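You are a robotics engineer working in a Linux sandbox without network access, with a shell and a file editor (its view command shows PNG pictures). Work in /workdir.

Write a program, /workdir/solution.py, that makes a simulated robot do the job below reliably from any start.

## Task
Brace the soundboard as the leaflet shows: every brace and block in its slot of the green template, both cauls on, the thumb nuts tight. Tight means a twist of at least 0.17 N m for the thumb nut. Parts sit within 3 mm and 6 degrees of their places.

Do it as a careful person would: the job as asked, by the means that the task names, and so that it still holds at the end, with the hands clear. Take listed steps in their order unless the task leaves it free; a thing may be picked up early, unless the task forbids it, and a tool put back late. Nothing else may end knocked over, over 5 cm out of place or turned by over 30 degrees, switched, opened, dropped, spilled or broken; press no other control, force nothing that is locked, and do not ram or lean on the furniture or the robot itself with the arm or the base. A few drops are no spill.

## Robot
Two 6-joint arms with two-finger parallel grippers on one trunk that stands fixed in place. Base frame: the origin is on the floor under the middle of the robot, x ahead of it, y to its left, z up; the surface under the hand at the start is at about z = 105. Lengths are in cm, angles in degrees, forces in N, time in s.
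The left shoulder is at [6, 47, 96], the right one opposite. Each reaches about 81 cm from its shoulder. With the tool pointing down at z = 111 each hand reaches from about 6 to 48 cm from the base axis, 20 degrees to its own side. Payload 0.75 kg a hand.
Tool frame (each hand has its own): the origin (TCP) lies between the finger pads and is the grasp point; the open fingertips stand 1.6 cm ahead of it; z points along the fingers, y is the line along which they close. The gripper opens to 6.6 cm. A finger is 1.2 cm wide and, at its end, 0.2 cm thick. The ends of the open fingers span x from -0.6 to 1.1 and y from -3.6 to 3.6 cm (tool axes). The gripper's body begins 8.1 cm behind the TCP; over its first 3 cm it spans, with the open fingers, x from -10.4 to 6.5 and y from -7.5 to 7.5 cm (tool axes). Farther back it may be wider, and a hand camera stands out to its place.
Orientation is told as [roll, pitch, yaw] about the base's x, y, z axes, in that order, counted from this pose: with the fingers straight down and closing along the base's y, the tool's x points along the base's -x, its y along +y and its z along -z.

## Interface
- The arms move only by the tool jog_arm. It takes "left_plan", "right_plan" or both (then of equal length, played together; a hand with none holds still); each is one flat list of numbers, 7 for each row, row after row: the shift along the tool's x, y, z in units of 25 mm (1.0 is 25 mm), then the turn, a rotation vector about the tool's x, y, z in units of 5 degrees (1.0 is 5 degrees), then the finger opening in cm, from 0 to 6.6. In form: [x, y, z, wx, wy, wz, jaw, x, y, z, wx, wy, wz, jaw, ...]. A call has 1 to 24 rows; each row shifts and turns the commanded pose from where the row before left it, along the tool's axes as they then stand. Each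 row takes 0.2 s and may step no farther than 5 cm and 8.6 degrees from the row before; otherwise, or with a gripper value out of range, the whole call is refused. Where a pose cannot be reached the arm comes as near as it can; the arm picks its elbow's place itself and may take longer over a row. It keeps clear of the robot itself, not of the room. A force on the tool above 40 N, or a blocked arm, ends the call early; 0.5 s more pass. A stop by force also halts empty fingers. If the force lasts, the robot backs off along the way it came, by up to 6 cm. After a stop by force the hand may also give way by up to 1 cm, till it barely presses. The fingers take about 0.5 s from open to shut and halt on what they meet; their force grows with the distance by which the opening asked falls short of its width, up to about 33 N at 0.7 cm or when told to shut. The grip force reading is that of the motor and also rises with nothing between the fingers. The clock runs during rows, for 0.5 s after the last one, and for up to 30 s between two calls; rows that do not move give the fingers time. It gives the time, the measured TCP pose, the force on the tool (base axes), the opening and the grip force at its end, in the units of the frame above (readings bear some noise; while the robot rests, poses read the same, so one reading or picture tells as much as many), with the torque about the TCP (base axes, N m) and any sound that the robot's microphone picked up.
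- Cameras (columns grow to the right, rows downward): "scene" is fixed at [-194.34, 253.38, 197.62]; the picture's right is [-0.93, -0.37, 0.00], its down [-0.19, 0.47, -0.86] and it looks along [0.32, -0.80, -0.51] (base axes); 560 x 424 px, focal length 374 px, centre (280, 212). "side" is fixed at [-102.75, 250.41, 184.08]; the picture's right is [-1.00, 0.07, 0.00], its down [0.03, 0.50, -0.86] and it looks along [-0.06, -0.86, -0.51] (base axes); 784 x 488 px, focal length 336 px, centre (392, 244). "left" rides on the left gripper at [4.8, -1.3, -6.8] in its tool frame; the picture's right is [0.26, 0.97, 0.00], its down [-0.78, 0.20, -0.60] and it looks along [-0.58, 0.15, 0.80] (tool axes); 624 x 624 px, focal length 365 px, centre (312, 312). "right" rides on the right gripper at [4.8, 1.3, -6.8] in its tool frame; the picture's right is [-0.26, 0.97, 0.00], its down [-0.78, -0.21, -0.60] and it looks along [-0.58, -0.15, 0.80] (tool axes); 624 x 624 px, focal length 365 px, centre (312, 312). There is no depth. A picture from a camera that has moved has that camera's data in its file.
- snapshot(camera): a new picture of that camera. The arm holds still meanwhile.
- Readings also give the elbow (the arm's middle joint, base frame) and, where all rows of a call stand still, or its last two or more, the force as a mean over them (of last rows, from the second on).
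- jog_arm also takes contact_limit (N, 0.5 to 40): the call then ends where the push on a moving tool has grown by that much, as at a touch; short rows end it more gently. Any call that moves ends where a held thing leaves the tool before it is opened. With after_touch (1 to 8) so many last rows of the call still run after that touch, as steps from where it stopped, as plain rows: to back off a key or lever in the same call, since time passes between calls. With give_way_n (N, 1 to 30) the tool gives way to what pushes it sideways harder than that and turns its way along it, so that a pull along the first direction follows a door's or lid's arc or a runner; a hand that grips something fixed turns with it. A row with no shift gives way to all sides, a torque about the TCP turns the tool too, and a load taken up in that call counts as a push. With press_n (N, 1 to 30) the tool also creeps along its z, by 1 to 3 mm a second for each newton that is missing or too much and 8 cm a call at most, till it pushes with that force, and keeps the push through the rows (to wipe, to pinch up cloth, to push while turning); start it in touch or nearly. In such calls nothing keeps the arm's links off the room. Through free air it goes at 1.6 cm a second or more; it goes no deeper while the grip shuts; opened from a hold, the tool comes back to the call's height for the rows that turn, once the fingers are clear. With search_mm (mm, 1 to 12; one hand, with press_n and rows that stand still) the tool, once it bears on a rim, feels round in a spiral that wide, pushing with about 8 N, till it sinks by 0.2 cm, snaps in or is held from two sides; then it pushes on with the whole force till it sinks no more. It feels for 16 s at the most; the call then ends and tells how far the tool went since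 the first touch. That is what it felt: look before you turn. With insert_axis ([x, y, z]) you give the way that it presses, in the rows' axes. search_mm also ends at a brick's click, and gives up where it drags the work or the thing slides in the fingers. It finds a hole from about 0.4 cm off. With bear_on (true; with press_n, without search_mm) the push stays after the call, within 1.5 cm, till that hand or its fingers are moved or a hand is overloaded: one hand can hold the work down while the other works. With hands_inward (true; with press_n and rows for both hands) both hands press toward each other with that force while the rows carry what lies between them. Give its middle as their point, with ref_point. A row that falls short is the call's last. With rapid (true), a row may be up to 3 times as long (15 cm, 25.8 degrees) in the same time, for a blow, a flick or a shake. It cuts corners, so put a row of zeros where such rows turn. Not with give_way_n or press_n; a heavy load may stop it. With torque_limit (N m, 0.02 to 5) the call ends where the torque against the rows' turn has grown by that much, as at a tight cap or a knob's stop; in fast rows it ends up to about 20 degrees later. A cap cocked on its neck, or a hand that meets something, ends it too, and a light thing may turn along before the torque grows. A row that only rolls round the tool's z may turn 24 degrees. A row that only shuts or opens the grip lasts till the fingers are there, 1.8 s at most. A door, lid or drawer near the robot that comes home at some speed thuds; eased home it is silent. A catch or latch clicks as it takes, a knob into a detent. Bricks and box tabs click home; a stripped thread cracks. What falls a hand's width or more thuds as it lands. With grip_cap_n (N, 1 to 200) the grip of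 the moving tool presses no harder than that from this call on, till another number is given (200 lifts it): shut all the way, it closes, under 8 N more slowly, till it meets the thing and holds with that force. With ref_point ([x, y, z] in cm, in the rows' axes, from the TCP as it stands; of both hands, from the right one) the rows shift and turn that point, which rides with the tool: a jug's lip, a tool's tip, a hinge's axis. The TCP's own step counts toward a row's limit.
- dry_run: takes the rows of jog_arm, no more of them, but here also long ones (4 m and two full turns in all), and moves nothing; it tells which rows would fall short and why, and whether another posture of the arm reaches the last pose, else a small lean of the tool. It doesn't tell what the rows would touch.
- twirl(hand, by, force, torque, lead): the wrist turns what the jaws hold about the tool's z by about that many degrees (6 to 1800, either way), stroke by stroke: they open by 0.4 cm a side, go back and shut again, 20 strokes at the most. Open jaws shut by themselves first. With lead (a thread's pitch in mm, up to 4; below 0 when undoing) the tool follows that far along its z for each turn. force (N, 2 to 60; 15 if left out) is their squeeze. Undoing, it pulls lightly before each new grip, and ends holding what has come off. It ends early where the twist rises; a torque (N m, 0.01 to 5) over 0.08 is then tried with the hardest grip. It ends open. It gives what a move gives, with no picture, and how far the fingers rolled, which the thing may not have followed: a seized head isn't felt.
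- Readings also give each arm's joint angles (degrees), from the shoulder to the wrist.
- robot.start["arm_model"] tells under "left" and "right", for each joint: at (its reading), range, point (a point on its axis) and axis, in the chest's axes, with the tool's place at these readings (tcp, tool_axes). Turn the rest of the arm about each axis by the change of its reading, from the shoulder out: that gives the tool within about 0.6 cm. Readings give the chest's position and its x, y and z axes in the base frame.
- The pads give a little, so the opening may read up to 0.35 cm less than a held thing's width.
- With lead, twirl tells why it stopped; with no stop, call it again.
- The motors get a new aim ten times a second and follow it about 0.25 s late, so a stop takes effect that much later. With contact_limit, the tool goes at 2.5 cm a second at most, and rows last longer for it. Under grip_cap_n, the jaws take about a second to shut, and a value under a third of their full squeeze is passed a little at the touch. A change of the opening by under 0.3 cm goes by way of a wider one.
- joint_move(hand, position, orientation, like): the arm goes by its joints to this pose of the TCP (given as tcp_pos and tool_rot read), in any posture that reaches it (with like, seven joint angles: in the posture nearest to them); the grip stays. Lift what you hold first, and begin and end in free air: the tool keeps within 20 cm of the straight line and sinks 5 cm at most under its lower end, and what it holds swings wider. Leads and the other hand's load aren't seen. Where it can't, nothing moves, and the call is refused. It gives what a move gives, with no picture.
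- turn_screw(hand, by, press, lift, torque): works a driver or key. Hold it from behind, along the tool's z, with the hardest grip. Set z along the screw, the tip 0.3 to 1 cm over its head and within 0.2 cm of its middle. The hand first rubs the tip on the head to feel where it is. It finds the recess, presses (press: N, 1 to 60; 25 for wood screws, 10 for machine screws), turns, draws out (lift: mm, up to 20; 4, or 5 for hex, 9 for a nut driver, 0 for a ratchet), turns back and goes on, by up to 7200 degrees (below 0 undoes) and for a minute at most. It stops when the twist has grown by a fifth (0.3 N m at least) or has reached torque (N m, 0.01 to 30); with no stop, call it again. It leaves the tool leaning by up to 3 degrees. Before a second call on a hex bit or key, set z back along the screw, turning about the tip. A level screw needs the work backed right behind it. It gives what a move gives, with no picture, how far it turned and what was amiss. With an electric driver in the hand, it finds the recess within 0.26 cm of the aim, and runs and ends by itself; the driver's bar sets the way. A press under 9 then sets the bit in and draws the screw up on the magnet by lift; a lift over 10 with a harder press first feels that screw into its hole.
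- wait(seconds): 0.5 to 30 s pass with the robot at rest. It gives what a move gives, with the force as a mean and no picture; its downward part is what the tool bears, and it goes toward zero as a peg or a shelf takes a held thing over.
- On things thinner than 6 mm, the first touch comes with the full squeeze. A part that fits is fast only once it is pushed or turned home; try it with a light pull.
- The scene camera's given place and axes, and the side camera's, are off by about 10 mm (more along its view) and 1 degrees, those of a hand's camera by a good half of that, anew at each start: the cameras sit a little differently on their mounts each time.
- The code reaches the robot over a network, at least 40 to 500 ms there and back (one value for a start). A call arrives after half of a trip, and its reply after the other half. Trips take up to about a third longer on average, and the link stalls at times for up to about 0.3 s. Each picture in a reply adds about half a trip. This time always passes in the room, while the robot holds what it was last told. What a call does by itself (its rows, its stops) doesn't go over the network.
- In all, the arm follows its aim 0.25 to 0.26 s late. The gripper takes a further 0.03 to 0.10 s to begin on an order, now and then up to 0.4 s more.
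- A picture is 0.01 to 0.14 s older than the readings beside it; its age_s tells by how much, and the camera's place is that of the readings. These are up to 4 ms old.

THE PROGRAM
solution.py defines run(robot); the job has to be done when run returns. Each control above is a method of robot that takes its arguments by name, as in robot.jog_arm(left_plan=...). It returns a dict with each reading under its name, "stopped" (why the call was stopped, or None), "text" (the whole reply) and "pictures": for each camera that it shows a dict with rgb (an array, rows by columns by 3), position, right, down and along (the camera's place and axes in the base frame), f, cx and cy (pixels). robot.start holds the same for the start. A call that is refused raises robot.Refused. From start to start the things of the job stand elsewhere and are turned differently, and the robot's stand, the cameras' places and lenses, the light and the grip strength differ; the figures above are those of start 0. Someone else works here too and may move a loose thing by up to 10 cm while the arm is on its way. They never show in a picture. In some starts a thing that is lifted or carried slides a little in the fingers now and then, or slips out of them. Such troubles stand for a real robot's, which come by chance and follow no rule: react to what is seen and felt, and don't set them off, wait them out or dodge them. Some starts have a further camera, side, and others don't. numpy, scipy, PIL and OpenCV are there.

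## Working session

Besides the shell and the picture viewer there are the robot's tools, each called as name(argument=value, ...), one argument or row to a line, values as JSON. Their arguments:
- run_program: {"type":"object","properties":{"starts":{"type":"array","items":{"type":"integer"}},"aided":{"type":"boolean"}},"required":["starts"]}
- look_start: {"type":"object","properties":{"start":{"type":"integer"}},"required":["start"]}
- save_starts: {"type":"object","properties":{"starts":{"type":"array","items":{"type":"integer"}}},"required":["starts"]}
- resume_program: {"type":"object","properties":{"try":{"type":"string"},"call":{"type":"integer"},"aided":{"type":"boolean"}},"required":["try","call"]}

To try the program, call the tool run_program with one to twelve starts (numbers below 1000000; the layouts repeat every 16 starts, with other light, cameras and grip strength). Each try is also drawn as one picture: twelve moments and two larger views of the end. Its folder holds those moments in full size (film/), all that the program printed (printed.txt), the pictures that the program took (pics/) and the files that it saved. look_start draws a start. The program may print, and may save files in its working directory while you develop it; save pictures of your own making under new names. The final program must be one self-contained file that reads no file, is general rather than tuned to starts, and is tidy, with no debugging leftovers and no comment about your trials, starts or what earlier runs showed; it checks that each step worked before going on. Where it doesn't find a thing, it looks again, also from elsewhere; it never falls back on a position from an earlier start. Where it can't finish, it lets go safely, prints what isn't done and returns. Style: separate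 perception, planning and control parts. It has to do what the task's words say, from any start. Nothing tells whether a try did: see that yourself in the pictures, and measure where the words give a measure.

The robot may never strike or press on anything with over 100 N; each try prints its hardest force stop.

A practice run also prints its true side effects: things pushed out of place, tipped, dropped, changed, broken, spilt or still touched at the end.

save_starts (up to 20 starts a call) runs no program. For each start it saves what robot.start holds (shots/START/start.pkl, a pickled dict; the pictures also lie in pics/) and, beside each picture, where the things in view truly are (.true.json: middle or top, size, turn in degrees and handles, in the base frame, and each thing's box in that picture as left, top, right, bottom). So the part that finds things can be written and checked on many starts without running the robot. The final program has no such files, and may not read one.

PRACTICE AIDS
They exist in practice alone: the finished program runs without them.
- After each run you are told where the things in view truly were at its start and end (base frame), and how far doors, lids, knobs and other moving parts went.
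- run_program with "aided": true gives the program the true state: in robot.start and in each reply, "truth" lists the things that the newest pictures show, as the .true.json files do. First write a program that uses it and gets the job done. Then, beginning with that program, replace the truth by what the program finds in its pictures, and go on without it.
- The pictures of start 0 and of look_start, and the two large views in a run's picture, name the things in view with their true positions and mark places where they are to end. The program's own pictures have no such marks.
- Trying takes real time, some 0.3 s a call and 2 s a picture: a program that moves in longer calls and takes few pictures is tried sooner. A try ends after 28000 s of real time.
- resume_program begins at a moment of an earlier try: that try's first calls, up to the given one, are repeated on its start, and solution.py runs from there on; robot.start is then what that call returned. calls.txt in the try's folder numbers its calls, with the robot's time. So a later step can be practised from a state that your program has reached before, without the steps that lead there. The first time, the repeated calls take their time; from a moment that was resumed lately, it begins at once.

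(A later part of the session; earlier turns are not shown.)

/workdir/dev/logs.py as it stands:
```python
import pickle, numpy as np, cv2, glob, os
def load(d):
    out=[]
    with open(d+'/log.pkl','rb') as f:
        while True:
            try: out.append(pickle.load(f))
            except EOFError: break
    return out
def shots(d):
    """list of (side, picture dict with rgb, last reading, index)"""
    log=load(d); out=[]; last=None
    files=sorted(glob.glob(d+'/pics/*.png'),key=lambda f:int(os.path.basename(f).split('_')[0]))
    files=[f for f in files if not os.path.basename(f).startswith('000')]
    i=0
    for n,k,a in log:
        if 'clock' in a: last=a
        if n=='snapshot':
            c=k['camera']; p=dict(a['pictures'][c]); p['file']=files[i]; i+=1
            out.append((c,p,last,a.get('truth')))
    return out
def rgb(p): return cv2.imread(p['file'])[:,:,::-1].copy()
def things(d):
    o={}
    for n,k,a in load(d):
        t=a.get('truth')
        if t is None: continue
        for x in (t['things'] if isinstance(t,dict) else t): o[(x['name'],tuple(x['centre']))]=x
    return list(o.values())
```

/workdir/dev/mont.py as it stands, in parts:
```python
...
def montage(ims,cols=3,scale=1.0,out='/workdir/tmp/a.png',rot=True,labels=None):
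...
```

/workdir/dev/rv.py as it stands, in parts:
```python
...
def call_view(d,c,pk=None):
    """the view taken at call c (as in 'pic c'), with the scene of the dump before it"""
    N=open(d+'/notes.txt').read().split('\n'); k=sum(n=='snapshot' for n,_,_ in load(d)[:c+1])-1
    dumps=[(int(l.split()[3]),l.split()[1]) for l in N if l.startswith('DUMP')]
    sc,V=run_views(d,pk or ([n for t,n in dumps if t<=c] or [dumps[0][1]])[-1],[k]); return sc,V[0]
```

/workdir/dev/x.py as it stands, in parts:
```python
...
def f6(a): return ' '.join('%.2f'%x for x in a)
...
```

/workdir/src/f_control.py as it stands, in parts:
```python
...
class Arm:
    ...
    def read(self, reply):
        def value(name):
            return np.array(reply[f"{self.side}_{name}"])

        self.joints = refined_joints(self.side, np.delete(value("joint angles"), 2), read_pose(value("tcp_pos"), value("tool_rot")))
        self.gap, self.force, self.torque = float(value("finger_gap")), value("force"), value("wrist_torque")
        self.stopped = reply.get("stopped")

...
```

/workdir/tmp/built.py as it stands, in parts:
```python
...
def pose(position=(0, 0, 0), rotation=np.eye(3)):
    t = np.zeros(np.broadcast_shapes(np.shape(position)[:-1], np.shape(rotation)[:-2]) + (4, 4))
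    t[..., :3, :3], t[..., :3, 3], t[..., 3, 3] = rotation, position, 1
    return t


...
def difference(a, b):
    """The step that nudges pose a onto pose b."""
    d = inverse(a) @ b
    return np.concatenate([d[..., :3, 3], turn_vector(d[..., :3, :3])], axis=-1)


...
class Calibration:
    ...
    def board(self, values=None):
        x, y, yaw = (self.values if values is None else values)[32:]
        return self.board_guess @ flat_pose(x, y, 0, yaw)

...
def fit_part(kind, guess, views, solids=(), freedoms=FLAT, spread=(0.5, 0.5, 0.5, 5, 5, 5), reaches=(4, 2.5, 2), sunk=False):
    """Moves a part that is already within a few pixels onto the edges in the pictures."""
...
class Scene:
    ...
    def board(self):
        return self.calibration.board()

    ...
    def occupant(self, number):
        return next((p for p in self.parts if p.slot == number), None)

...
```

```bash
cd /workdir; sed -n 1,218p src/h_hands.py
```

```text
IN_PADS = (0, 2, 4)          # the freedoms in which a part can slide between the fingers
# How near the fingers have to come to a grasp, and with how many corrections, at each try.
DESCENTS = ((0.15, 2), (0.25, 1), (0.25, 1), (0.25, 3))
# How far above its place a part first meets something, where that isn't the rim of a slot.
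LEDGES = {UPPER_CROSS: LOWER_CROSS.size[2], CAUL: STUD_TOP_Z - COLLAR_Z, NUT: STUD_TOP_Z - COLLAR_Z - CAUL.size[2]}
# Ways to sway a part till it finds its place, to press it home and to work one notch into the other, tried in turn.
SWAYS = {"brace": ((0.25, 0.3, 0), (0.35, 0.3, 0.8), (0.25, 0.2, 0.5), (0.5, 0.45, 1.2)),
         "block": ((0.25, 0.25, 0), (0.35, 0.35, 1.5), (0.2, 0.2, 1), (0.5, 0.5, 2.5)),
         "caul": ((0.25, 0.25, 0), (0.35, 0.3, 0.6), (0.2, 0.2, 0.4), (0.55, 0.4, 1)),
         "nut": ((0.15, 0.15, 0), (0.22, 0.22, 0), (0.12, 0.12, 0), (0.3, 0.3, 0))}
PRESSES = ((3.5, 1.0, 0.5), (1.8, 1.8, 1.0), (6, 1.8, 1.0), (8, 2.2, 1.5))
MESHES = ((0.3, 0.3, 0.4), (0.4, 0.4, 1.0), (0.2, 0.2, 1.6), (0.55, 0.55, 0.8), (0.4, 0.4, 1.0))
LONGEST_LEAD = 5.8           # how far the command leads the hand across the arm's reach, in dragging
SNUG, TIGHT = 0.22, 0.42     # twists as read, in N m: more than a free nut gives, and ample


class Hands(Rig):
    """Takes parts up, sets them down and fits them into their places."""

    def shut_on(self, side, part, grasp):
        """Lowers the open fingers round a part and shuts them. Gives the pose at which the tool was aimed."""
        arm = self.arms[side]
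        rise = UP * (part.kind.size[2] - carry(grasp.tool, (PAD_X, 0, TIP_Z))[2] + 1.8)
        self.travel(side, shifted(part.pose @ grasp.tool, rise), grasp.opening)
        view = self.look(side)
        if not part.placed and not self.scene.track(view, part) and part.on_bench:
            raise Lost(part)
        tool = part.pose @ grasp.tool
        above = shifted(tool, 0.7 * rise)
        arm.settle(above, 0.25, 1)
        for count, (tolerance, corrections) in enumerate(DESCENTS):
            arm.follow([above] * bool(count) + list(straight(above, tool, 0.8)))
            arm.settle(tool, tolerance, corrections)
            say('  pick miss', f6(difference(tool, arm.tool)[:3]))
            if np.linalg.norm(difference(tool, arm.tool)[:3]) < 0.38:
                break
            arm.learn_lag(0.3)
        else:
            raise Setback(f"the fingers don't get down round the {part.kind.name}")
        arm.set_jaw(0.0)
        say('  gap', arm.gap, 'after', f6(difference(tool, arm.tool)[:3]))
        if not -0.4 < arm.gap - grasp.width < 0.15:
            raise Setback(f"the fingers missed the {part.kind.name}") if part.placed else Lost(part)
        return tool

    def steady(self, side, part, helped):
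        """Holds a seated brace down and upright, clear of where the other hand is going to work."""
        self.use(side)
        joints = self.calibration.joints_for(other(side), helped)[0]
        grasp = plan_steadying(self.scene, side, part, arm_solids(self.calibration, other(side), joints))
        if grasp is None:
            raise Setback(f"no room to hold the {part.kind.name}")
        say(' steady', side, gdesc(grasp), 't', clock(self))
        self.shut_on(side, part, grasp)
        self.arms[side].relax(3.0)
        self.steadying = side
        say('  steadied', self.arms[side].force, full(self, 'lower cross'))

    def grip(self, side, part, grasp, refuge):
        """Takes hold of a part."""
        arm, tool = self.arms[side], self.shut_on(side, part, grasp)
        tip = carry(inverse(part.pose) @ arm.tool, (PAD_X, 0, TIP_Z)) - carry(grasp.tool, (PAD_X, 0, TIP_Z))
        pitch = difference(tool, arm.tool)[4]
        along = grasp.held[:3, :3] @ np.diag([1, 0, 1]) @ grasp.held[:3, :3].T
        held = shifted(grasp.held, along @ tip) @ pose((PAD_X, 0, TIP_Z)) @ pose(rotation=rot(1, pitch)) @ pose((-PAD_X, 0, -TIP_Z))
        self.loads[side] = Load(part, grasp, inverse(held), refuge)
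        part.slot = None

    def lift(self, side):
        arm = self.arms[side]
        if not arm.follow(straight(arm.tool, shifted(arm.tool, UP * 1.5), 0.75)):
            raise Setback(arm.stopped)

    def check_hold(self, side):
        """Measures how the part sits in the fingers. Tells whether it is seen about where it should be."""
        load, view = self.loads[side], self.look(side)
        kind, guess = load.part.kind, view.tool @ load.hold
        crosswise = abs(load.hold[1, 0]) > 0.7 and kind is not NUT
        in_pads = (1, 2, 3) if crosswise else (0, 1, 2) if kind is NUT else IN_PADS
        spread = np.array([0.04, 0.04, 0.08, 0.4, 0.4, 0.3])
        spread[in_pads[0]], spread[2] = 0.12, 0.02 if load.felt else 0.1
        fit = fit_part(kind, guess, [view], (), range(6), spread)
        found = search_part(kind, guess, view, in_pads, (0.8, 0.5, 0.5 if kind is NUT else 6))
        slid = fit_part(kind, found, [view], (), range(6), spread * 2)
        say('  hold', *[f and '[%s | %.2f]' % (f6(difference(guess, f.pose)), f.agreement) for f in (fit, slid)])
        if slid and slid.agreement > (fit.agreement if fit else 0) + 0.15:
            fit = slid
        if fit and fit.agreement > 0.4:
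            load.hold = nudged(load.hold, believed_step(kind, guess, fit, view))
        return bool(fit) and fit.agreement > 0.25

    def bring(self, side, goal, height):
        """Carries the held part to that height over its goal."""
        self.travel(side, shifted(goal, UP * height) @ inverse(self.loads[side].hold))

    def work(self, side, goal, way):
        """Takes the held part along a way of poses and pushes in its goal's frame. Gives the height at which it ends."""
        arm, hold, (poses, pushes) = self.arms[side], self.loads[side].hold, way
        if not arm.follow(goal @ poses @ inverse(hold), in_touch=True, pushes=pushes @ goal[:3, :3].T):
            raise Setback(arm.stopped)
        say('   work%d' % len(poses), f6(difference(goal, arm.tool @ hold)), arm.force, live(self, self.loads[side].part))
        return self.offset(side, goal)[2]

    def offset(self, side, goal):
        """Where the held part is, in its goal's frame."""
        return (inverse(goal) @ self.arms[side].tool @ self.loads[side].hold)[:3, 3]

    def release(self, side):
        """Lets go of the held part where it is, and lifts the fingers off it."""
        arm, load = self.arms[side], self.loads[side]
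        tool = arm.tool
        load.part.pose = tool @ load.hold
        arm.relax(3.0)
        say('   relaxed', f6(arm.tool[:3, 3] - tool[:3, 3]))
        if arm.tool[2, 3] > tool[2, 3] + 0.12:
            arm.follow([tool] * 2, pushes=[-2.0 * UP] * 2)
        arm.set_jaw(load.grasp.opening)
        say('   opened', f6(arm.tool[:3, 3] - tool[:3, 3]))
        self.loads[side] = None
        rise = load.part.kind.size[2] - carry(inverse(load.hold), (PAD_X, 0, TIP_Z))[2] + 1.0
        arm.follow(straight(tool, shifted(tool, UP * rise), 0.8))

    def put_down(self, side, goal):
        """Sets the held part down on a flat surface."""
        part = self.loads[side].part
        self.bring(side, goal, 1.2)
        self.check_hold(side)
        self.work(side, goal, touch_way(0.9))
        self.release(side)
        part.pose, part.distance = laid_flat(part.pose, goal[2, 3]), np.inf

    def set_aside(self, side):
        """Sets the held part down at the handiest free place."""
        load, relief = self.loads[side], self.scene.relief(self.loads[side].part)
        rests = np.concatenate([places(self.scene, relief, load.part.kind) for places in (places_on_bench, places_on_template)])
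        rests = np.concatenate([rests, rests @ HALF_TURN])
        tools = rests @ inverse(load.hold)
        costs = posture_costs(self.calibration, side, tools) + np.linalg.norm(difference(self.arms[side].tool, tools), axis=1) / 30
        for n in np.argsort(costs)[:100]:
            if np.isfinite(costs[n]) and hand_is_clear(relief, tools[n], (load.grasp.width + 0.4, load.grasp.opening)):
                return self.put_down(side, rests[n])
        return self.put_down(side, load.refuge)

    def hover(self, side, goal, height):
        """Brings the held part to that height over its goal, from above."""
        arm, held = self.arms[side], inverse(self.loads[side].hold)
        for _ in range(3):
            arm.follow([shifted(goal, UP * (height + h)) @ held for h in (0.5, 0.6, 0.4, 0.2, 0)])
            arm.learn_lag(0.3)
            say('   hover', f6(self.offset(side, goal) - height * UP))
            if np.linalg.norm(self.offset(side, goal) - height * UP) < 0.42:
                break

    def touch_down(self, side, spot):
        """Touches the held part down at a pose where it finds a firm rest, to learn how far it stands out of the fingers."""
        load = self.loads[side]
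        self.arms[side].follow([shifted(spot, 0.9 * UP) @ inverse(load.hold)])
        error = self.work(side, spot, touch_way(0.6))
        if abs(error) < 0.6:
            load.hold, load.felt = shifted(load.hold, -error * load.hold[:3, 2]), True

    def press_home(self, side, goal, height, home):
        """Works a part that has found its way in down to that height. Tells whether it got there."""
        for press in PRESSES:
            while True:
                before, height = height, self.work(side, goal, circling_way(max(height - 0.6, home - 0.1), *press))
                if height < home:
                    return True
                if height > before - 0.15:
                    break
        return False

    def mesh(self, side, goal):
        """Works the upper cross brace on through the lower one's notch and into its slot, without lifting it again."""
        offset, stalls = self.offset(side, goal), 0
        lowest = offset[2]
        while offset[2] > 0.05 and stalls < (2 if lowest < 0.15 else 8):
            aim = goal @ pose(np.clip(-offset, -0.4, 0.4) * (1, 1, 0) * bool(stalls))
            say('   mesh', stalls, f6(offset), full(self, 'lower cross'))
            if offset[2] < 0.6 and stalls % 2:
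                height = self.work(side, goal, circling_way(0, 2.0, 2.2 + 0.2 * stalls, 1.0))
            else:
                height = self.work(side, aim, sway_way(offset[2], 0.15, *MESHES[stalls % len(MESHES)], 0.1))
            stalls, lowest = (0, height) if height < lowest - 0.15 else (stalls + 1, lowest)
            offset = self.offset(side, goal)

    def seat(self, side, place):
        """Fits the held part into a place, given in the board's frame, till it is felt to go in."""
        kind = self.loads[side].part.kind
        ledge, slotted = LEDGES.get(kind, SLOT_DEPTH), kind.family in ("brace", "block")
        home = 0.05 if slotted else 0.2 + NUT_RUN * (kind is NUT)
        for count, sway in enumerate(SWAYS[kind.family]):
            if count:
                self.scene.loosen_board(0.2, 0.5)
                self.bring(side, self.scene.board @ place, ledge + 8)
                self.look(side)
            self.bring(side, self.scene.board @ place, ledge + 1.2)
            if not self.check_hold(side):
                raise Setback(f"the {kind.name} has shifted in the fingers")
            goal = self.scene.board @ place
            self.scene.loosen_board(0.05, 0.12)
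            if slotted:
                self.touch_down(side, goal @ pose((0.6 * bool(kind.notch), 0.6, ledge)))
            for sink in (0.6, 0.1, 0.6):
                self.hover(side, goal, ledge + 0.45)
                say('   sway', sway, sink)
                height = self.work(side, goal, sway_way(ledge, 0.3, *sway, sink))
                if height > ledge - (0.12 if ledge == SLOT_DEPTH else 0.3):
                    continue
                if kind is UPPER_CROSS:
                    return self.mesh(side, goal)
                if height < home - 0.05 or self.press_home(side, goal, height, home):
                    return
                break
        raise Setback(f"the {kind.name} didn't go into its place")
```

```bash
cd /workdir; ls runs/040_start124/pics | grep png | sed -n 14,30p | tr '\n' ' '; grep -h -A5 "steady" runs/040_start12[1235678]/notes.txt runs/040_start130/notes.txt runs/039*/notes.txt runs/038*/notes.txt | grep -E "steady |gap" | paste - - | cut -c1-100; grep -E "^  gap|steady " runs/040_start124/notes.txt | grep -A1 steady | grep -v "^--" | paste - - | cut -c1-100; sed -n 218,229p src/e_planning.py; sed -n 34,98p src/e_planning.py
```

```text
035_right.png 037_right.png 039_right.png 043_left.png 045_left.png 048_left.png 050_left.png 054_right.png 074_right.png 078_left.png 080_left.png 089_left.png 104_left.png 107_left.png 109_left.png 116_left.png 125_right.png  steady left (u-12 l35) t 157.5	  gap 0.77 after 0.04 0.06 0.01
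 steady left (u-12 l35) t 179.7	  gap 0.79 after 0.07 0.01 0.07
 steady left (u-12 l35) t 172.6	  gap 0.79 after 0.13 0.08 0.01
 steady left (u-12 l35) t 159.2	  gap 0.77 after 0.15 0.00 0.04
 steady left (u-12 l35) t 162.1	  gap 0.79 after -0.03 -0.10 -0.02
 steady left (u-12 l35) t 169.2	  gap 0.81 after -0.02 -0.03 0.06
 steady left (u-12 l35) t 160.9	 steady left (u-12 l35) t 169.9
  gap 0.78 after -0.03 -0.01 0.06	 steady left (u-12 l35) t 171.1
  gap 0.82 after 0.03 -0.05 0.03	 steady left (u-12 l35) t 168.5
  gap 0.81 after -0.07 0.00 -0.04	 steady left (u-12 l35) t 191.1
  gap 0.81 after -0.17 0.05 -0.01	 steady left (u-12 l35) t 162.0
  gap 0.79 after -0.07 0.04 0.02	 steady left (u-12 l35) t 160.4
 steady left (u-12 l35) t 222.5	  gap 0.8 after 0.06 0.04 0.01
 steady left (u-12 l35) t 197.3	  gap 0.76 after -0.15 0.02 -0.00
 steady left (u-12 l25) t 216.8	  gap 0.81 after -0.04 -0.05 0.08
 steady left (u-12 l35) t 160.1	  gap 0.8 after 0.00 -0.06 -0.01
 steady left (u-12 l35) t 170.1	  gap 0.76 after 0.12 0.03 0.01
 steady left (u-12 l35) t 165.2	  gap 0.8 after 0.06 0.01 0.00
 steady left (u-12 l35) t 172.6	  gap 1.12 after -0.02 0.01 -0.03
 steady left (u-12 l35) t 216.2	  gap 1.14 after -0.05 0.01 0.01
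 steady left (u-12 l35) t 259.4	  gap 1.15 after -0.02 0.01 0.08
 steady left (u-12 l35) t 304.1	  gap 1.08 after -0.13 -0.09 -0.05
 steady left (u-12 l35) t 349.5	  gap 1.14 after -0.11 0.01 0.01
 steady left (u-12 l35) t 394.6	  gap 1.14 after -0.07 0.01 0.06
 steady left (u-12 l35) t 438.6	  gap 1.15 after 0.04 -0.06 0.06
 steady left (u-12 l35) t 483.5	  gap 1.08 after -0.04 -0.01 -0.02
 steady left (u-12 l35) t 526.5	  gap 1.1 after 0.10 -0.02 0.03
 steady left (u-12 l35) t 571.9	  gap 1.17 after -0.08 -0.06 0.12
 steady left (u-12 l35) t 616.0	  gap 1.12 after -0.03 -0.02 -0.06
def plan_steadying(scene, side, part, others):
    """The grasp by which an arm best holds the seated lower cross brace at its long end, clear of the other arm."""
    relief, tools = scene.relief(part), part.pose @ np.array([g.tool for g in END_GRASPS])
    costs = posture_costs(scene.calibration, side, tools) + [g.cost for g in END_GRASPS]
    room = np.min([s.clearance(carry_all(tools, BODY_SKIN)).min(axis=1) for s in others], axis=0)
    costs += np.where(room > 1.5, np.maximum(5 - room, 0), np.inf)
    for n in np.argsort(costs):
        if np.isfinite(costs[n]) and hand_is_clear(relief, tools[n], (END_GRASPS[n].width + 0.4, END_GRASPS[n].opening)):
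            return END_GRASPS[n]
    return None


def hand_is_clear(relief, tool, gaps, margin=0.1):
    """Whether the fingers, at each of these openings, and the hand's body touch nothing."""
    return (all(relief.headroom(carry(tool, finger_skin(gap)), relief.close) > margin for gap in gaps)
            and relief.headroom(carry(tool, BODY_SKIN), relief.wide) > 0.3)


@dataclass(eq=False)
class Grasp:
    """The tool's pose in the part's frame before and after the fingers shut, and the part's width between them.

    The two differ where the hand comes in aslant, to reach farther, and the fingers turn the part square.
    """
    tool: np.ndarray
    held: np.ndarray
    width: float
    opening: float
    slant: float
    cost: float


def pinch(point, yaw, lean, roll=0.0):
    """The tool pose that puts the middle of the fingertips on a point."""
    tool = pose(rotation=rot(2, yaw) @ rot(0, roll)) @ tool_pose((0, 0, 0), 0, lean)
    return shifted(tool, np.asarray(point) - carry(tool, (PAD_X, 0, TIP_Z)))


def nut_pinch(yaw, lean):
    return pose(rotation=rot(2, yaw)) @ pinch((0, 0, 1.05), 0, lean) @ pose((0, 0, 0.5))


def grasps_of(kind):
    length, width, _ = kind.size
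    if kind is NUT:
        return [Grasp(nut_pinch(yaw, lean), nut_pinch(yaw, lean), width, width + 1.2, 0, (lean / 30) ** 2)
                for yaw in range(0, 360, 15) for lean in range(0, 61, 5)]
    rolls = {"brace": (0, -12, 12, -22, 22, -30, 30, -36, 36), "block": (0, -12, 12, -22, 22), "caul": (0,)}[kind.family]
    if kind.family == "block":
        spots = [(0, foot, yaw) for foot in (1.1, 2.6, 4.4) for yaw in (0, 90, 180, 270)]
        spots += [(u, 4.4, yaw) for u, yaw in ((-1.2, 0), (1.2, 180))]
    else:
        offsets = [u for u in np.arange(-9, 9.1, 1.5) if abs(u) <= 0.3 * length - 1 or not u]
        spots = [(u, 0.4 if kind is CAUL else 0.68, yaw) for u in offsets for yaw in (0, 180)
                 if not kind.notch or abs(u - kind.notch) > 1.9]
    first_touch = kind.notch if kind is UPPER_CROSS else 0
    grasps = []
    slants = [(roll, 0) for roll in rolls] + [(0, twist) for twist in (-12, 12, -22, 22) if kind.family == "block"]
    for (u, foot, yaw), lean, (roll, twist) in itertools.product(spots, range(-25, 76, 5), slants):
        if lean > 55 + 4 * foot or (roll and (lean < 0 or lean % 10 or np.hypot(lean, roll) > 56)) or (twist and lean < 45):
            continue
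        span = length if yaw % 180 else width
        point = (u, 0, foot + 0.49 * abs(np.sin(np.radians(lean))) + 0.004 * abs(roll))
        cost = ((lean / (30 if lean > 0 else 15)) ** 2 + ((u - first_touch) / 4) ** 2 + 0.7 * bool(yaw % 180) + 0.4 * foot
                + (2 + ((roll + twist) / 15) ** 2) * bool(roll + twist))
        opening = min(span + 1.2 + 0.07 * abs(twist), 6.6)
        grasps.append(Grasp(pinch(point, yaw + twist, lean, roll), pinch(point, yaw, lean), span, opening, roll + twist, cost))
    return grasps


GRASPS = {kind: grasps_of(kind) for kind in KINDS}
COLLAR_GRASPS = [Grasp(pinch((0, 0, 0.86 + 0.5 * np.sin(np.radians(lean))), yaw, lean), None, 1.5, 3.2, 0, (lean / 30) ** 2)
                 for yaw in range(-90, 91, 15) for lean in range(0, 46, 5)]
END_GRASPS = [Grasp(tool, tool, LOWER_CROSS.size[1], LOWER_CROSS.size[1] + 1.2, 0, (lean / 30) ** 2)
              for u, yaw, lean in itertools.product((-12, -10.5), (0, 180), range(0, 56, 5))
              for tool in [pinch((u, 0, 0.62 + 0.49 * np.sin(np.radians(lean))), yaw, lean)]]
```

```bash
cd /workdir; ls runs/040_start124/pics | grep png | tr '\n' ' ' | cut -c1-900; echo; cat dev/rv.py | head -30 | cut -c1-200; cat dev/mont.py | head -20 | cut -c1-200; head -c 600 runs/040_start124/calls.txt
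```

```text
000_left.png 000_right.png 000_scene.png 000_side.png 008_left.png 011_left.png 013_left.png 016_left.png 021_right.png 024_right.png 026_right.png 029_right.png 032_right.png 035_right.png 037_right.png 039_right.png 043_left.png 045_left.png 048_left.png 050_left.png 054_right.png 074_right.png 078_left.png 080_left.png 089_left.png 104_left.png 107_left.png 109_left.png 116_left.png 125_right.png 127_right.png 135_left.png 146_right.png 154_left.png 158_right.png 160_right.png 169_left.png 178_right.png 186_left.png 189_right.png 191_right.png 199_left.png 208_right.png 216_left.png 219_right.png 222_right.png 229_left.png 239_right.png 247_left.png 250_right.png 252_right.png 261_left.png 270_right.png 278_left.png 281_right.png 283_right.png 291_left.png 300_right.png 307_left.png 310_right.png 312_right.png 321_left.png 330_right.png 337_left.png 340_right.png 342_right.png 352_lef

"""views of a finished run, located with a dumped calibration"""
from off import *
from mont import *
import pickle,glob,os
_c=os.getcwd(); os.chdir('/workdir/tmp'); exec(open('/workdir/dev/x.py').read()); os.chdir(_c)
def run_views(d,pk,which=None):
    sc=Scene(); restore_scene(sc,pickle.load(open(d+'/'+pk+'.pkl','rb')))
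    files=sorted(glob.glob(d+'/pics/*.png'),key=lambda f:int(os.path.basename(f).split('_')[0])); snaps=[]; last=None
    for n,k,a in load(d):
        if 'clock' in a: last=a
        if n=='snapshot': snaps.append((k['camera'],dict(a['pictures'][k['camera']]),last))
    V=[]
    for i,((side,p,last),f) in enumerate(zip(snaps,files[-len(snaps):])):
        if which is not None and i not in which and i-len(snaps) not in which: continue
        p['file']=f; v=mkview(side,p,last); sc.locate(v); v.file=f; V.append(v)
    return sc,V
def draw(v,kind,at,im=None,col=(255,0,0),k=1,**kw):
    im=cv2.resize(v.rgb[:,:,::-1],None,fx=k,fy=k,interpolation=cv2.INTER_CUBIC) if im is None else im
    pts=part_edges(v,kind,at,**kw)[0]
    for q in v.project(carry(at,pts)): cv2.circle(im,tuple(np.round(q*k-.5).astype(int)),1,col,-1)
    return im
def crop(im,c,h,k=1):
    x,y=np.round(np.array(c)*k).astype(int); h=int(h*k); im=cv2.copyMakeBorder(im,h,h,h,h,0); x=np.clip(x,0,im.shape[1]-2*h); y=np.clip(y,0,im.shape[0]-2*h)
    return im[y:y+2*h,x:x+2*h]
import off as _o; _o.say=lambda *a:print(*a); _o.f6=f6
def call_view(d,c,pk=None):
    """the view taken at call c (as in 'pic c'), with the scene of the dump before it"""
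    N=open(d+'/notes.txt').read().split('\n'); k=sum(n=='snapshot' for n,_,_ in load(d)[:c+1])-1
    dumps=[(int(l.split()[3]),l.split()[1]) for l in N if l.startswith('DUMP')]
    sc,V=run_views(d,pk or ([n for t,n in dumps if t<=c] or [dumps[0][1]])[-1],[k]); return sc,V[0]
import cv2, numpy as np
def montage(ims,cols=3,scale=1.0,out='/workdir/tmp/a.png',rot=True,labels=None):
    o=[]
    for i,im in enumerate(ims):
        if isinstance(im,str): im=cv2.imread(im)
        if rot: im=cv2.rotate(im,cv2.ROTATE_180)
        if scale!=1: im=cv2.resize(im,None,fx=scale,fy=scale,interpolation=cv2.INTER_AREA if scale<1 else cv2.INTER_CUBIC)
        im=np.ascontiguousarray(im)
        cv2.putText(im,str(labels[i] if labels is not None else i),(3,14),0,0.5,(0,255,255),1,cv2.LINE_AA)
        o.append(im)
    while len(o)%cols: o.append(o[0]*0)
    cv2.imwrite(out,np.vstack([np.hstack(o[i:i+cols]) for i in range(0,len(o),cols)]))
1 1.6 s jog_arm
2 2.5 s joint_move
3 4.1 s jog_arm
4 5.0 s joint_move
5 8.2 s jog_arm
6 10.5 s jog_arm
7 10.6 s snapshot
8 13.3 s jog_arm
9 13.5 s snapshot
10 16.0 s jog_arm
11 16.1 s snapshot
12 20.6 s jog_arm
13 20.8 s snapshot
14 23.4 s jog_arm
15 26.0 s jog_arm
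16 28.9 s jog_arm
17 29.0 s snapshot
18 31.4 s jog_arm
19 31.5 s snapshot
20 34.1 s jog_arm
21 34.2 s snapshot
22 38.7 s jog_arm
23 38.9 s snapshot
24 41.5 s jog_arm
25 43.0 s jog_arm
26 43.2 s snapshot
27 45.3 s jog_arm
28 45.4 s snapshot
29 47.4 s jog_arm
30 47.5 s snapshot
31 49.8 s jog_arm
32 49.9 s snapshot
33 52.3 s jog_arm
34
```

```bash
cd /workdir/dev; python - <<'E'
from mont import *
d='/workdir/runs/040_start124/pics/'
import glob
e='/workdir/runs/040_start123/pics/'
print([f[-13:] for f in sorted(glob.glob(e+'*left.png'))][8:22])
montage([d+'109_left.png',d+'135_left.png',d+'116_left.png',d+'169_left.png'],cols=2,scale=0.9)
E
```

```text
['/050_left.png', '/077_left.png', '/079_left.png', '/088_left.png', '1008_left.png', '/101_left.png', '/104_left.png', '/106_left.png', '/114_left.png', '/134_left.png', '/169_left.png', '/171_left.png', '/178_left.png', '/190_left.png']
```

View /workdir/tmp/a.png

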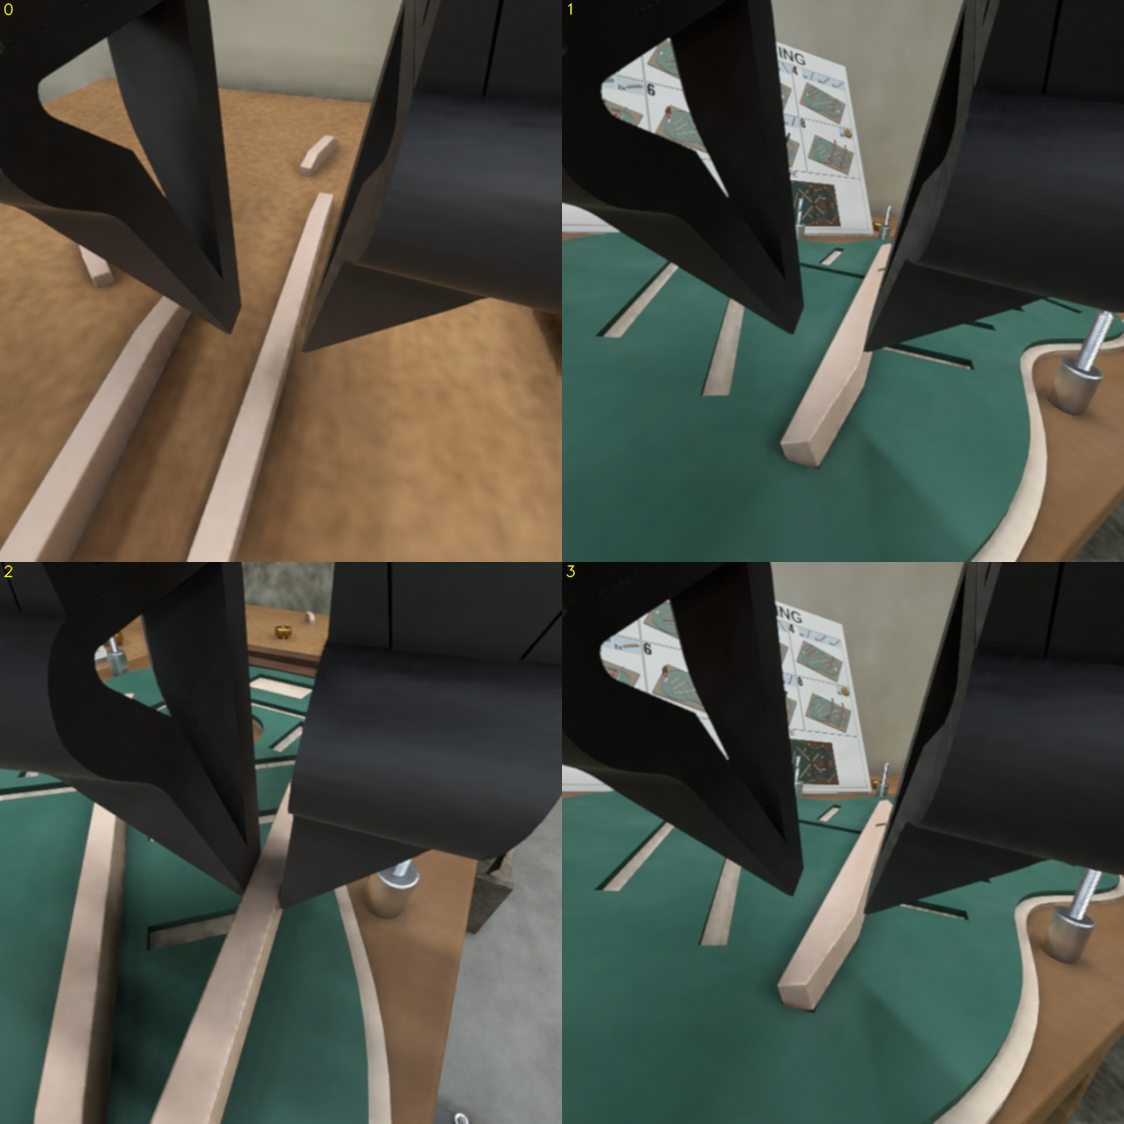

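```bash
cd /workdir/dev; cat > t_s.py <<'E'
from logs import *
import sys,re
for d in sys.argv[1:]:
    d='/workdir/runs/'+d; L=load(d); N=open(d+'/notes.txt').read()
    for m in list(re.finditer(r' steady .*\n.*\n  pic (\d+)',N))[:2]:
        c=int(m.group(1)); print(d[-8:],c)
        for n,k,a in L[c+1:c+6]:
            if 'clock' not in a or 'left_plan' not in k: continue
            print('  rows',len(k['left_plan'])//7,'jaw',k['left_plan'][-1],'t',a['clock'],a['left_tcp_pos'],a['left_tool_rot'],'F',a['left_force'],'T',a['left_wrist_torque'],'gap',a['left_finger_gap'],a['left_grasp_force'])
E
python t_s.py 040_start124 040_start123 040_start127 | cut -c1-190; python - <<'E'
from mont import *
d='/workdir/runs/040_start124/pics/'; e='/workdir/runs/040_start123/pics/'
a=cv2.imread(d+'135_left.png'); b=cv2.imread(e+'134_left.png')
montage([a[60:420,150:510],b[60:420,150:510]],cols=2,scale=1.6)
E
```

```text
start124 110
  rows 1 jaw 2.1 t 177.2 [33.87, 7.1, 86.64] [-0.6, -35.1, -46.3] F [-0.6, 1.4, 1.8] T [-0.15, -0.09, -0.07] gap 2.07 0.1
  rows 3 jaw 2.1 t 178.5 [33.82, 6.99, 84.98] [-0.5, -35.3, -46.1] F [0.5, -1.3, 2.5] T [0.16, 0.09, 0.1] gap 2.07 0.0
  rows 1 jaw 2.1 t 179.3 [33.72, 7.04, 84.87] [-0.7, -35.2, -46.0] F [0.3, -1.0, 2.3] T [0.22, 0.01, 0.06] gap 2.07 0.1
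  rows 1 jaw 2.1 t 180.2 [33.76, 7.21, 84.76] [-0.7, -34.9, -45.7] F [-0.9, -0.7, 1.2] T [-0.16, -0.09, -0.08] gap 2.07 0.1
  rows 1 jaw 0.0 t 181.2 [33.76, 7.17, 84.8] [-0.1, -35.1, -46.4] F [-0.2, -1.0, 6.1] T [-0.09, 0.05, -0.05] gap 1.12 32.8
start124 140
  rows 1 jaw 2.1 t 221.7 [33.85, 7.22, 86.58] [-0.6, -34.9, -45.6] F [0.5, -1.0, 3.4] T [0.18, 0.13, 0.11] gap 2.15 0.1
  rows 3 jaw 2.1 t 222.9 [33.85, 7.16, 84.78] [-0.5, -35.1, -45.8] F [0.8, -1.2, 2.6] T [0.2, 0.08, 0.11] gap 2.15 0.1
  rows 1 jaw 0.0 t 224.0 [33.8, 7.12, 84.78] [-0.4, -35.1, -46.2] F [0.2, 0.9, 4.9] T [0.12, -0.03, -0.08] gap 1.14 32.9
  rows 1 jaw 0.0 t 224.8 [33.8, 7.13, 84.8] [-0.3, -35.0, -46.8] F [0.2, 0.4, 0.4] T [0.0, -0.06, -0.13] gap 1.13 32.6
  rows 1 jaw 2.13 t 226.2 [33.96, 7.11, 84.91] [-0.5, -35.5, -45.9] F [1.2, -2.3, -0.4] T [0.19, 0.07, 0.1] gap 2.14 0.0
start127 113
  rows 1 jaw 2.1 t 173.8 [33.73, 6.95, 86.48] [-0.6, -35.3, -46.3] F [0.0, -0.5, 3.6] T [0.13, 0.09, 0.08] gap 2.11 0.1
  rows 3 jaw 2.1 t 175.4 [33.68, 6.85, 84.71] [-0.6, -35.4, -46.0] F [0.4, -0.2, 1.6] T [0.19, 0.04, 0.04] gap 2.11 0.2
  rows 1 jaw 2.1 t 176.3 [33.62, 6.96, 84.62] [-0.1, -35.0, -46.8] F [4.0, -4.9, -4.4] T [-0.15, -0.07, -0.1] gap 2.11 0.1
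  rows 1 jaw 0.0 t 177.3 [33.6, 7.0, 84.61] [-0.3, -34.9, -46.5] F [3.4, -5.6, 0.0] T [-0.19, -0.07, -0.11] gap 0.81 25.9
  rows 1 jaw 0.0 t 178.2 [33.58, 7.05, 84.56] [-0.5, -34.7, -46.5] F [0.4, 0.2, -0.3] T [-0.28, -0.18, -0.08] gap 0.81 25.6
```

View /workdir/tmp/a.png

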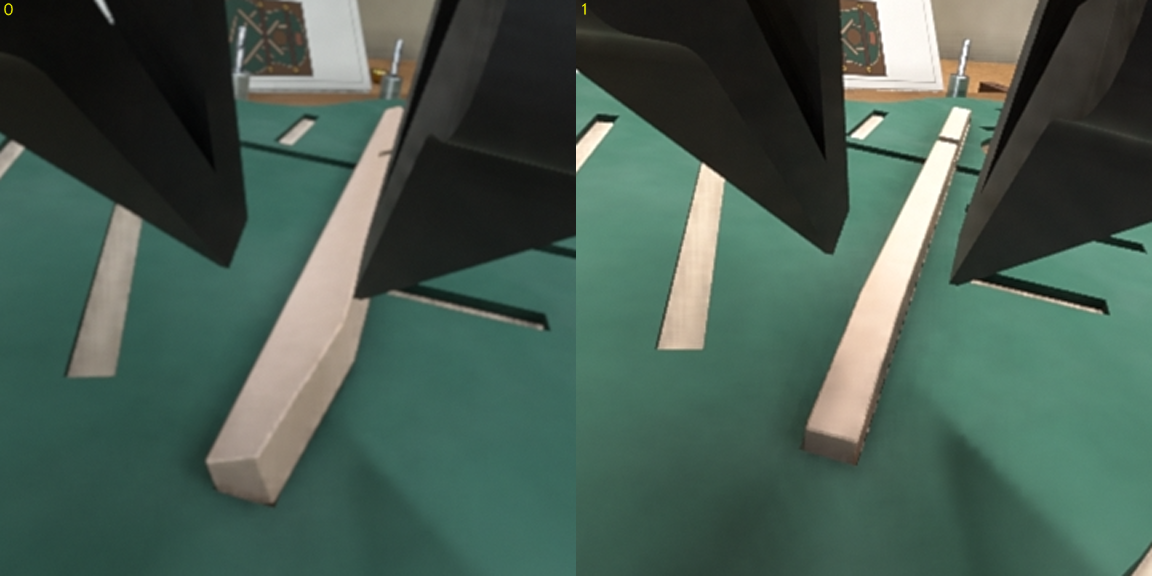

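```bash
cd /workdir/dev; python - <<'E'
from mont import *
d='/workdir/runs/040_start124/pics/'
montage([d+x+'.png' for x in ('104_left','107_left','116_left','125_right','127_right','135_left')],cols=3,scale=0.75,labels='104 107 116 125 127 135'.split())
E
```

```text
(no output)
```

View /workdir/tmp/a.png

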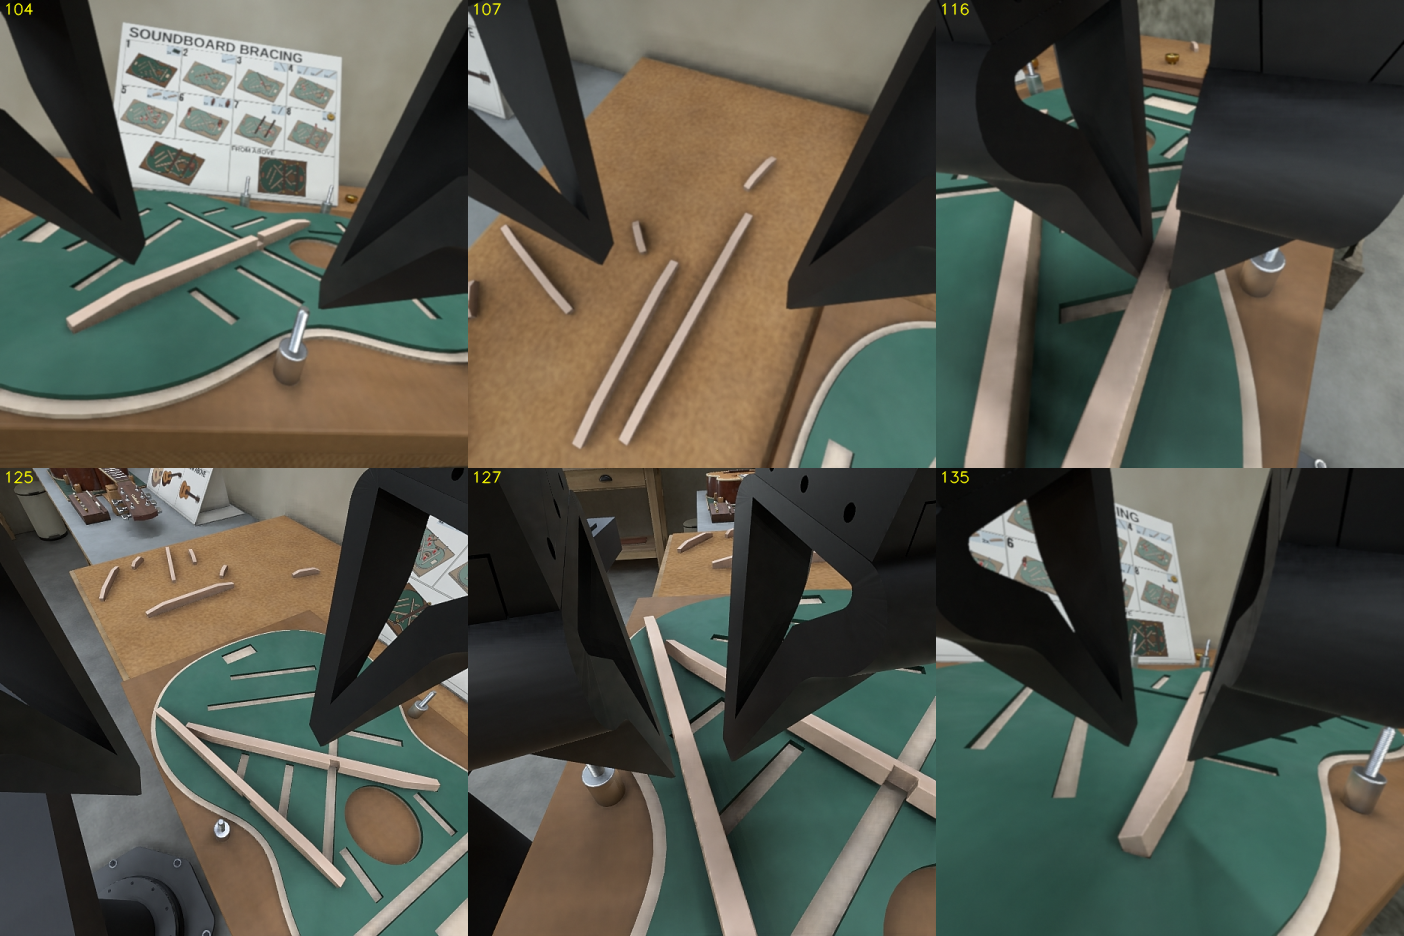

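```bash
cd /workdir/dev; cat > t_r.py <<'E'
from rv import *
d='/workdir/runs/040_start124'
for c in (84,94,101,103,110,127,130,140):
    sc,v=call_view(d,c); p=sc.occupant(0); at=sc.board@PLACES[0][1]
    if np.dot(p.pose[:3,0],at[:3,0])<0: at=at@HALF_TURN
    best=[]
    for r in (-30,-20,-10,0,10,20,30):
        g=at@pose((0,0,abs(r)*.008),rot(0,r)); f=fit_part(p.kind,g,[v],(),range(6),np.array([.1,.1,.1,6,.3,.3]))
        if f: best.append((round(f.agreement,2),f6(difference(at,f.pose))))
    print(c,v.side,v.file[-13:],sorted(best)[-2:])
E
python t_r.py 2>&1 | grep -v "^  " | cut -c1-200; cd ..; sed -n 113,216p src/e_planning.py; sed -n 394,436p src/e_planning.py
```

```text
84 left /104_left.png [(np.float64(0.84), '-0.14 -0.34 0.28 -37.52 0.28 0.47'), (np.float64(0.88), '-0.17 -0.34 0.29 -37.80 0.29 0.49')]
94 left /116_left.png [(np.float64(0.38), '-0.00 0.04 0.25 -28.63 -0.04 -0.01'), (np.float64(0.81), '-0.03 0.10 -0.09 0.41 -0.08 -0.03')]
101 right 125_right.png [(np.float64(0.9), '-0.02 0.54 0.39 69.62 0.08 -0.13'), (np.float64(0.91), '0.01 0.39 0.21 26.79 0.13 -0.06')]
103 right 127_right.png [(np.float64(0.61), '-0.17 -0.35 0.12 -22.15 0.33 0.20'), (np.float64(0.66), '-0.10 -0.10 0.10 10.18 0.22 0.00')]
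110 left /135_left.png [(np.float64(0.57), '-0.02 0.05 0.09 1.26 -0.16 -0.00'), (np.float64(0.64), '-0.02 0.31 0.12 11.83 -0.13 -0.06')]
127 left /154_left.png [(np.float64(0.6), '-0.13 0.21 0.35 44.82 -0.14 0.12'), (np.float64(0.76), '0.11 0.28 0.36 51.90 -0.17 0.10')]
130 right 158_right.png [(np.float64(0.68), '0.06 0.08 0.06 14.78 -0.32 0.78'), (np.float64(0.74), '0.04 0.12 0.16 18.10 -0.26 0.73')]
140 left /169_left.png [(np.float64(0.35), '0.06 -0.05 0.13 -2.49 -0.31 -0.38'), (np.float64(0.44), '0.06 0.01 0.12 0.89 -0.26 -0.05')]
def places_on_bench(scene, relief, kind):
    """Free places on the bench where a part can be set down to be taken anew."""
    low, high = scene.bench_limits()
    places = np.array(list(itertools.product(np.arange(low[0] + 6, 16, 6), np.arange(low[1] + 8, high[1] - 6, 6), [TABLE_Z],
                                             range(0, 360 if kind.notch else 180, 30))))
    poses = scene.home @ pose(places[:, :3], rot(2, places[:, 3]))
    points = carry_all(poses, PART_SKIN[kind])
    free = (relief.wide[grid_cells(points)].max(axis=1) < TABLE_Z + 0.1) & (scene.bare[grid_cells(points)].mean(axis=1) > 0.8)
    return poses[free & (carry_all(inverse(scene.home), points)[..., :2] > low + 3).all(axis=(1, 2))]


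def places_on_template(scene, relief, kind):
    """Free places on the template, which both arms reach, where a part stands firmly."""
    places = np.array(list(itertools.product(np.arange(-12, 12.1, 1.5), np.arange(-18, 18.1, 1.5), [TEMPLATE_Z],
                                             range(0, 360 if kind.notch else 180, 15))))
    local = pose(places[:, :3], rot(2, places[:, 3]))
    length, width, _ = kind.size
    feet = np.array([[(x * length * along, y * (width / 2 + out), 0) for along in np.linspace(0.2, 0.45, 6) for out in (-0.15, 0.2)]
                     for x, y in itertools.product((1, -1), repeat=2)])
    green = on_green(carry_all(local[:, None], feet)).reshape(len(local), 4, 6, 2).all(axis=3)
    poses = scene.board @ local[(green.mean(axis=2) > 0.4).all(axis=1)]
    poses = poses[relief.snug[grid_cells(carry_all(poses, PART_SKIN[kind]))].max(axis=1, initial=0) < TEMPLATE_Z + 0.1]
    return poses[np.random.default_rng(0).permutation(len(poses))[:200]]


@dataclass
class Carry:
    """One arm takes a part with this grasp and sets it down at this pose."""
    side: str
    grasp: Grasp
    goal: np.ndarray


def plan_carries(scene, part, goals, shunned=(), busy=None):
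    """The easiest series of up to three carries that brings a part to one of the goals, and its cost.

    The shunned grasps, pairs of side and grasp, are avoided for the first carry. The busy arm doesn't make the last.
    """
    relief = scene.relief(part)
    direct = search_carries(scene, relief, part, goals, np.zeros((0, 4, 4)), shunned, busy)
    if direct[1] < 2 * CARRY_COST + 2:
        return direct
    rests = np.concatenate([places_on_bench(scene, relief, part.kind), places_on_template(scene, relief, part.kind)])
    return min(direct, search_carries(scene, relief, part, goals, rests, shunned, busy), key=lambda plan: plan[1])


def search_carries(scene, relief, part, goals, rests, shunned, busy):
    grasps = GRASPS[part.kind]
    nodes = np.concatenate([[part.pose], goals, rests])
    first_rest = 1 + len(goals)
    square = np.flatnonzero([not g.slant for g in grasps])
    tools, helds, own = (np.array([getattr(g, name) for g in grasps]) for name in ("tool", "held", "cost"))
    shapes, shape_of = np.unique(helds.round(6), axis=0, return_inverse=True)
    batches = np.array_split(nodes[:, None], 1 + len(nodes) // 100)
    put = np.array([np.vstack([posture_costs(scene.calibration, side, batch @ shapes) for batch in batches]) for side in SIDES])
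    put = put[..., shape_of.ravel()]
    take = np.full_like(put, np.inf)
    take[:, first_rest:, square] = put[:, first_rest:, square]
    take[:, 0] = [posture_costs(scene.calibration, side, part.pose @ tools) for side in SIDES]
    take += own + CARRY_COST
    put[:, 0] = np.inf
    put[:, 1:first_rest] += np.where([bool(g.slant) for g in grasps], np.inf, 0)
    put[[side == busy for side in SIDES], 1:first_rest] = np.inf
    for side, grasp in shunned:
        take[SIDES.index(side), 0] += [3 * (g is grasp) for g in grasps]
    checked = set()
    for _ in range(300):
        cost, path = cheapest_path(take, put, first_rest)
        if path is None:
            break
        blocked = False
        for s, g, start, end in path:
            for table, node, tool in ((take, start, grasps[g].tool), (put, end, grasps[g].held)):
                if (id(table), node, g) not in checked:
                    checked.add((id(table), node, g))
                    if not hand_is_clear(relief, nodes[node] @ tool, (grasps[g].width + 0.4, grasps[g].opening)):
                        table[:, node, g], blocked = np.inf, True
        if not blocked:
            return [Carry(SIDES[s], grasps[g], nodes[end]) for s, g, _, end in path], cost
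    return None, np.inf


def cheapest_path(take, put, first_rest):
    """From node 0 to a goal, given the costs (side, node, grasp) of taking and putting. Steps are (side, grasp, from, to)."""
    reached = np.r_[0.0, np.full(take.shape[1] - 1, np.inf)]
    layers, best = [], (np.inf, None)
    for _ in range(3):
        holding = take + reached[:, None]
        origin = holding.argmin(axis=1)
        total = put + holding.min(axis=1)[:, None]
        total = np.moveaxis(total, 1, 0).reshape(len(reached), -1)
        layers.append((origin, total.argmin(axis=1)))
        reached = total.min(axis=1)
        node = 1 + reached[1:first_rest].argmin()
        if reached[node] < best[0]:
            best = reached[node], []
            for origin, choice in layers[::-1]:
                s, g = divmod(choice[node], take.shape[2])
                best[1].insert(0, (s, g, origin[s, g], node))
                node = origin[s, g]
        if best[0] < (len(layers) + 1) * (CARRY_COST + 0.5):
            break
    return best

def plan_route(calibration, side, start, goal, points, relief, others):
    """Poses that take the tool up, across as low as is safe, and down to the goal; None if no way is clear.

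    The points (tool axes) are those of the hand and of what it holds. The arm sinks more promptly than it swings,
    so the steeper the way across, the more room it needs.
    """
    for lift in (0, 2, 4, 6, 9, 13, 18, 24):
        level = min(start[2, 3], goal[2, 3]) + lift
        ends = [shifted(t, UP * max(0, level - t[2, 3])) for t in (start, goal)]
        ends = [e if e[2, 3] == t[2, 3] else within_reach(calibration, side, e) for e, t in zip(ends, (start, goal))]
        joints = [calibration.joints_for(side, t)[0] for t in ends]
        share = np.linspace(0, 1, 61)
        across = calibration.tool(side, joints[0] + share[:, None] * (joints[1] - joints[0]))
        floor = ends[0][2, 3] + share * (ends[1][2, 3] - ends[0][2, 3])
        across[1:-1] = within_reach(calibration, side, shifted(across, UP * (floor - across[:, 2, 3])[:, None]))[1:-1]
        swept = carry_all(across, points)
        steps = difference(across[:-1], across[1:])
        effort = np.maximum(np.linalg.norm(steps[:, :3], axis=1) / 3.6, np.linalg.norm(steps[:, 3:], axis=1) / 6.8)
        effort = np.concatenate([[0], np.cumsum(effort)])
        early = np.interp(effort + 1.2 * (effort[-1] > 1.5), effort, floor) - floor
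        swept[..., 2] += np.minimum(early, 0)[:, None]
        if relief.headroom(swept, relief.roomy).min() < 1.2 or spare_reach(calibration, side, across[1:]).min() < 0:
            continue
        if any(solid.clearance(swept[::3, ::4]).min() < 2.0 for solid in others):
            continue
        picks = np.searchsorted(effort, np.linspace(0, effort[-1] - 1e-9, int(effort[-1]) + 2)[1:])
        rise = list(straight(start, ends[0])) if ends[0][2, 3] > start[2, 3] else []
        fall = [ends[1], *straight(ends[1], goal)] if ends[1][2, 3] > goal[2, 3] else []
        return rise + list(across[np.unique(np.r_[picks, 60])]) + fall
    return None


def plan_detour(calibration, side, start, goal, *surroundings):
    """The same by way of a pose nearer to the shoulder, where there is more room to turn."""
    for end, back in itertools.product((start, goal), (10, 20)):
        inward = unit((shoulder(side) - end[:3, 3]) * (1, 1, 0))
        via = within_reach(calibration, side, shifted(end, back * inward + UP * max(0, 96 - end[2, 3])))
        legs = [plan_route(calibration, side, a, b, *surroundings) for a, b in ((start, via), (via, goal))]
        if all(legs):
            return legs[0] + legs[1]
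    return None
```

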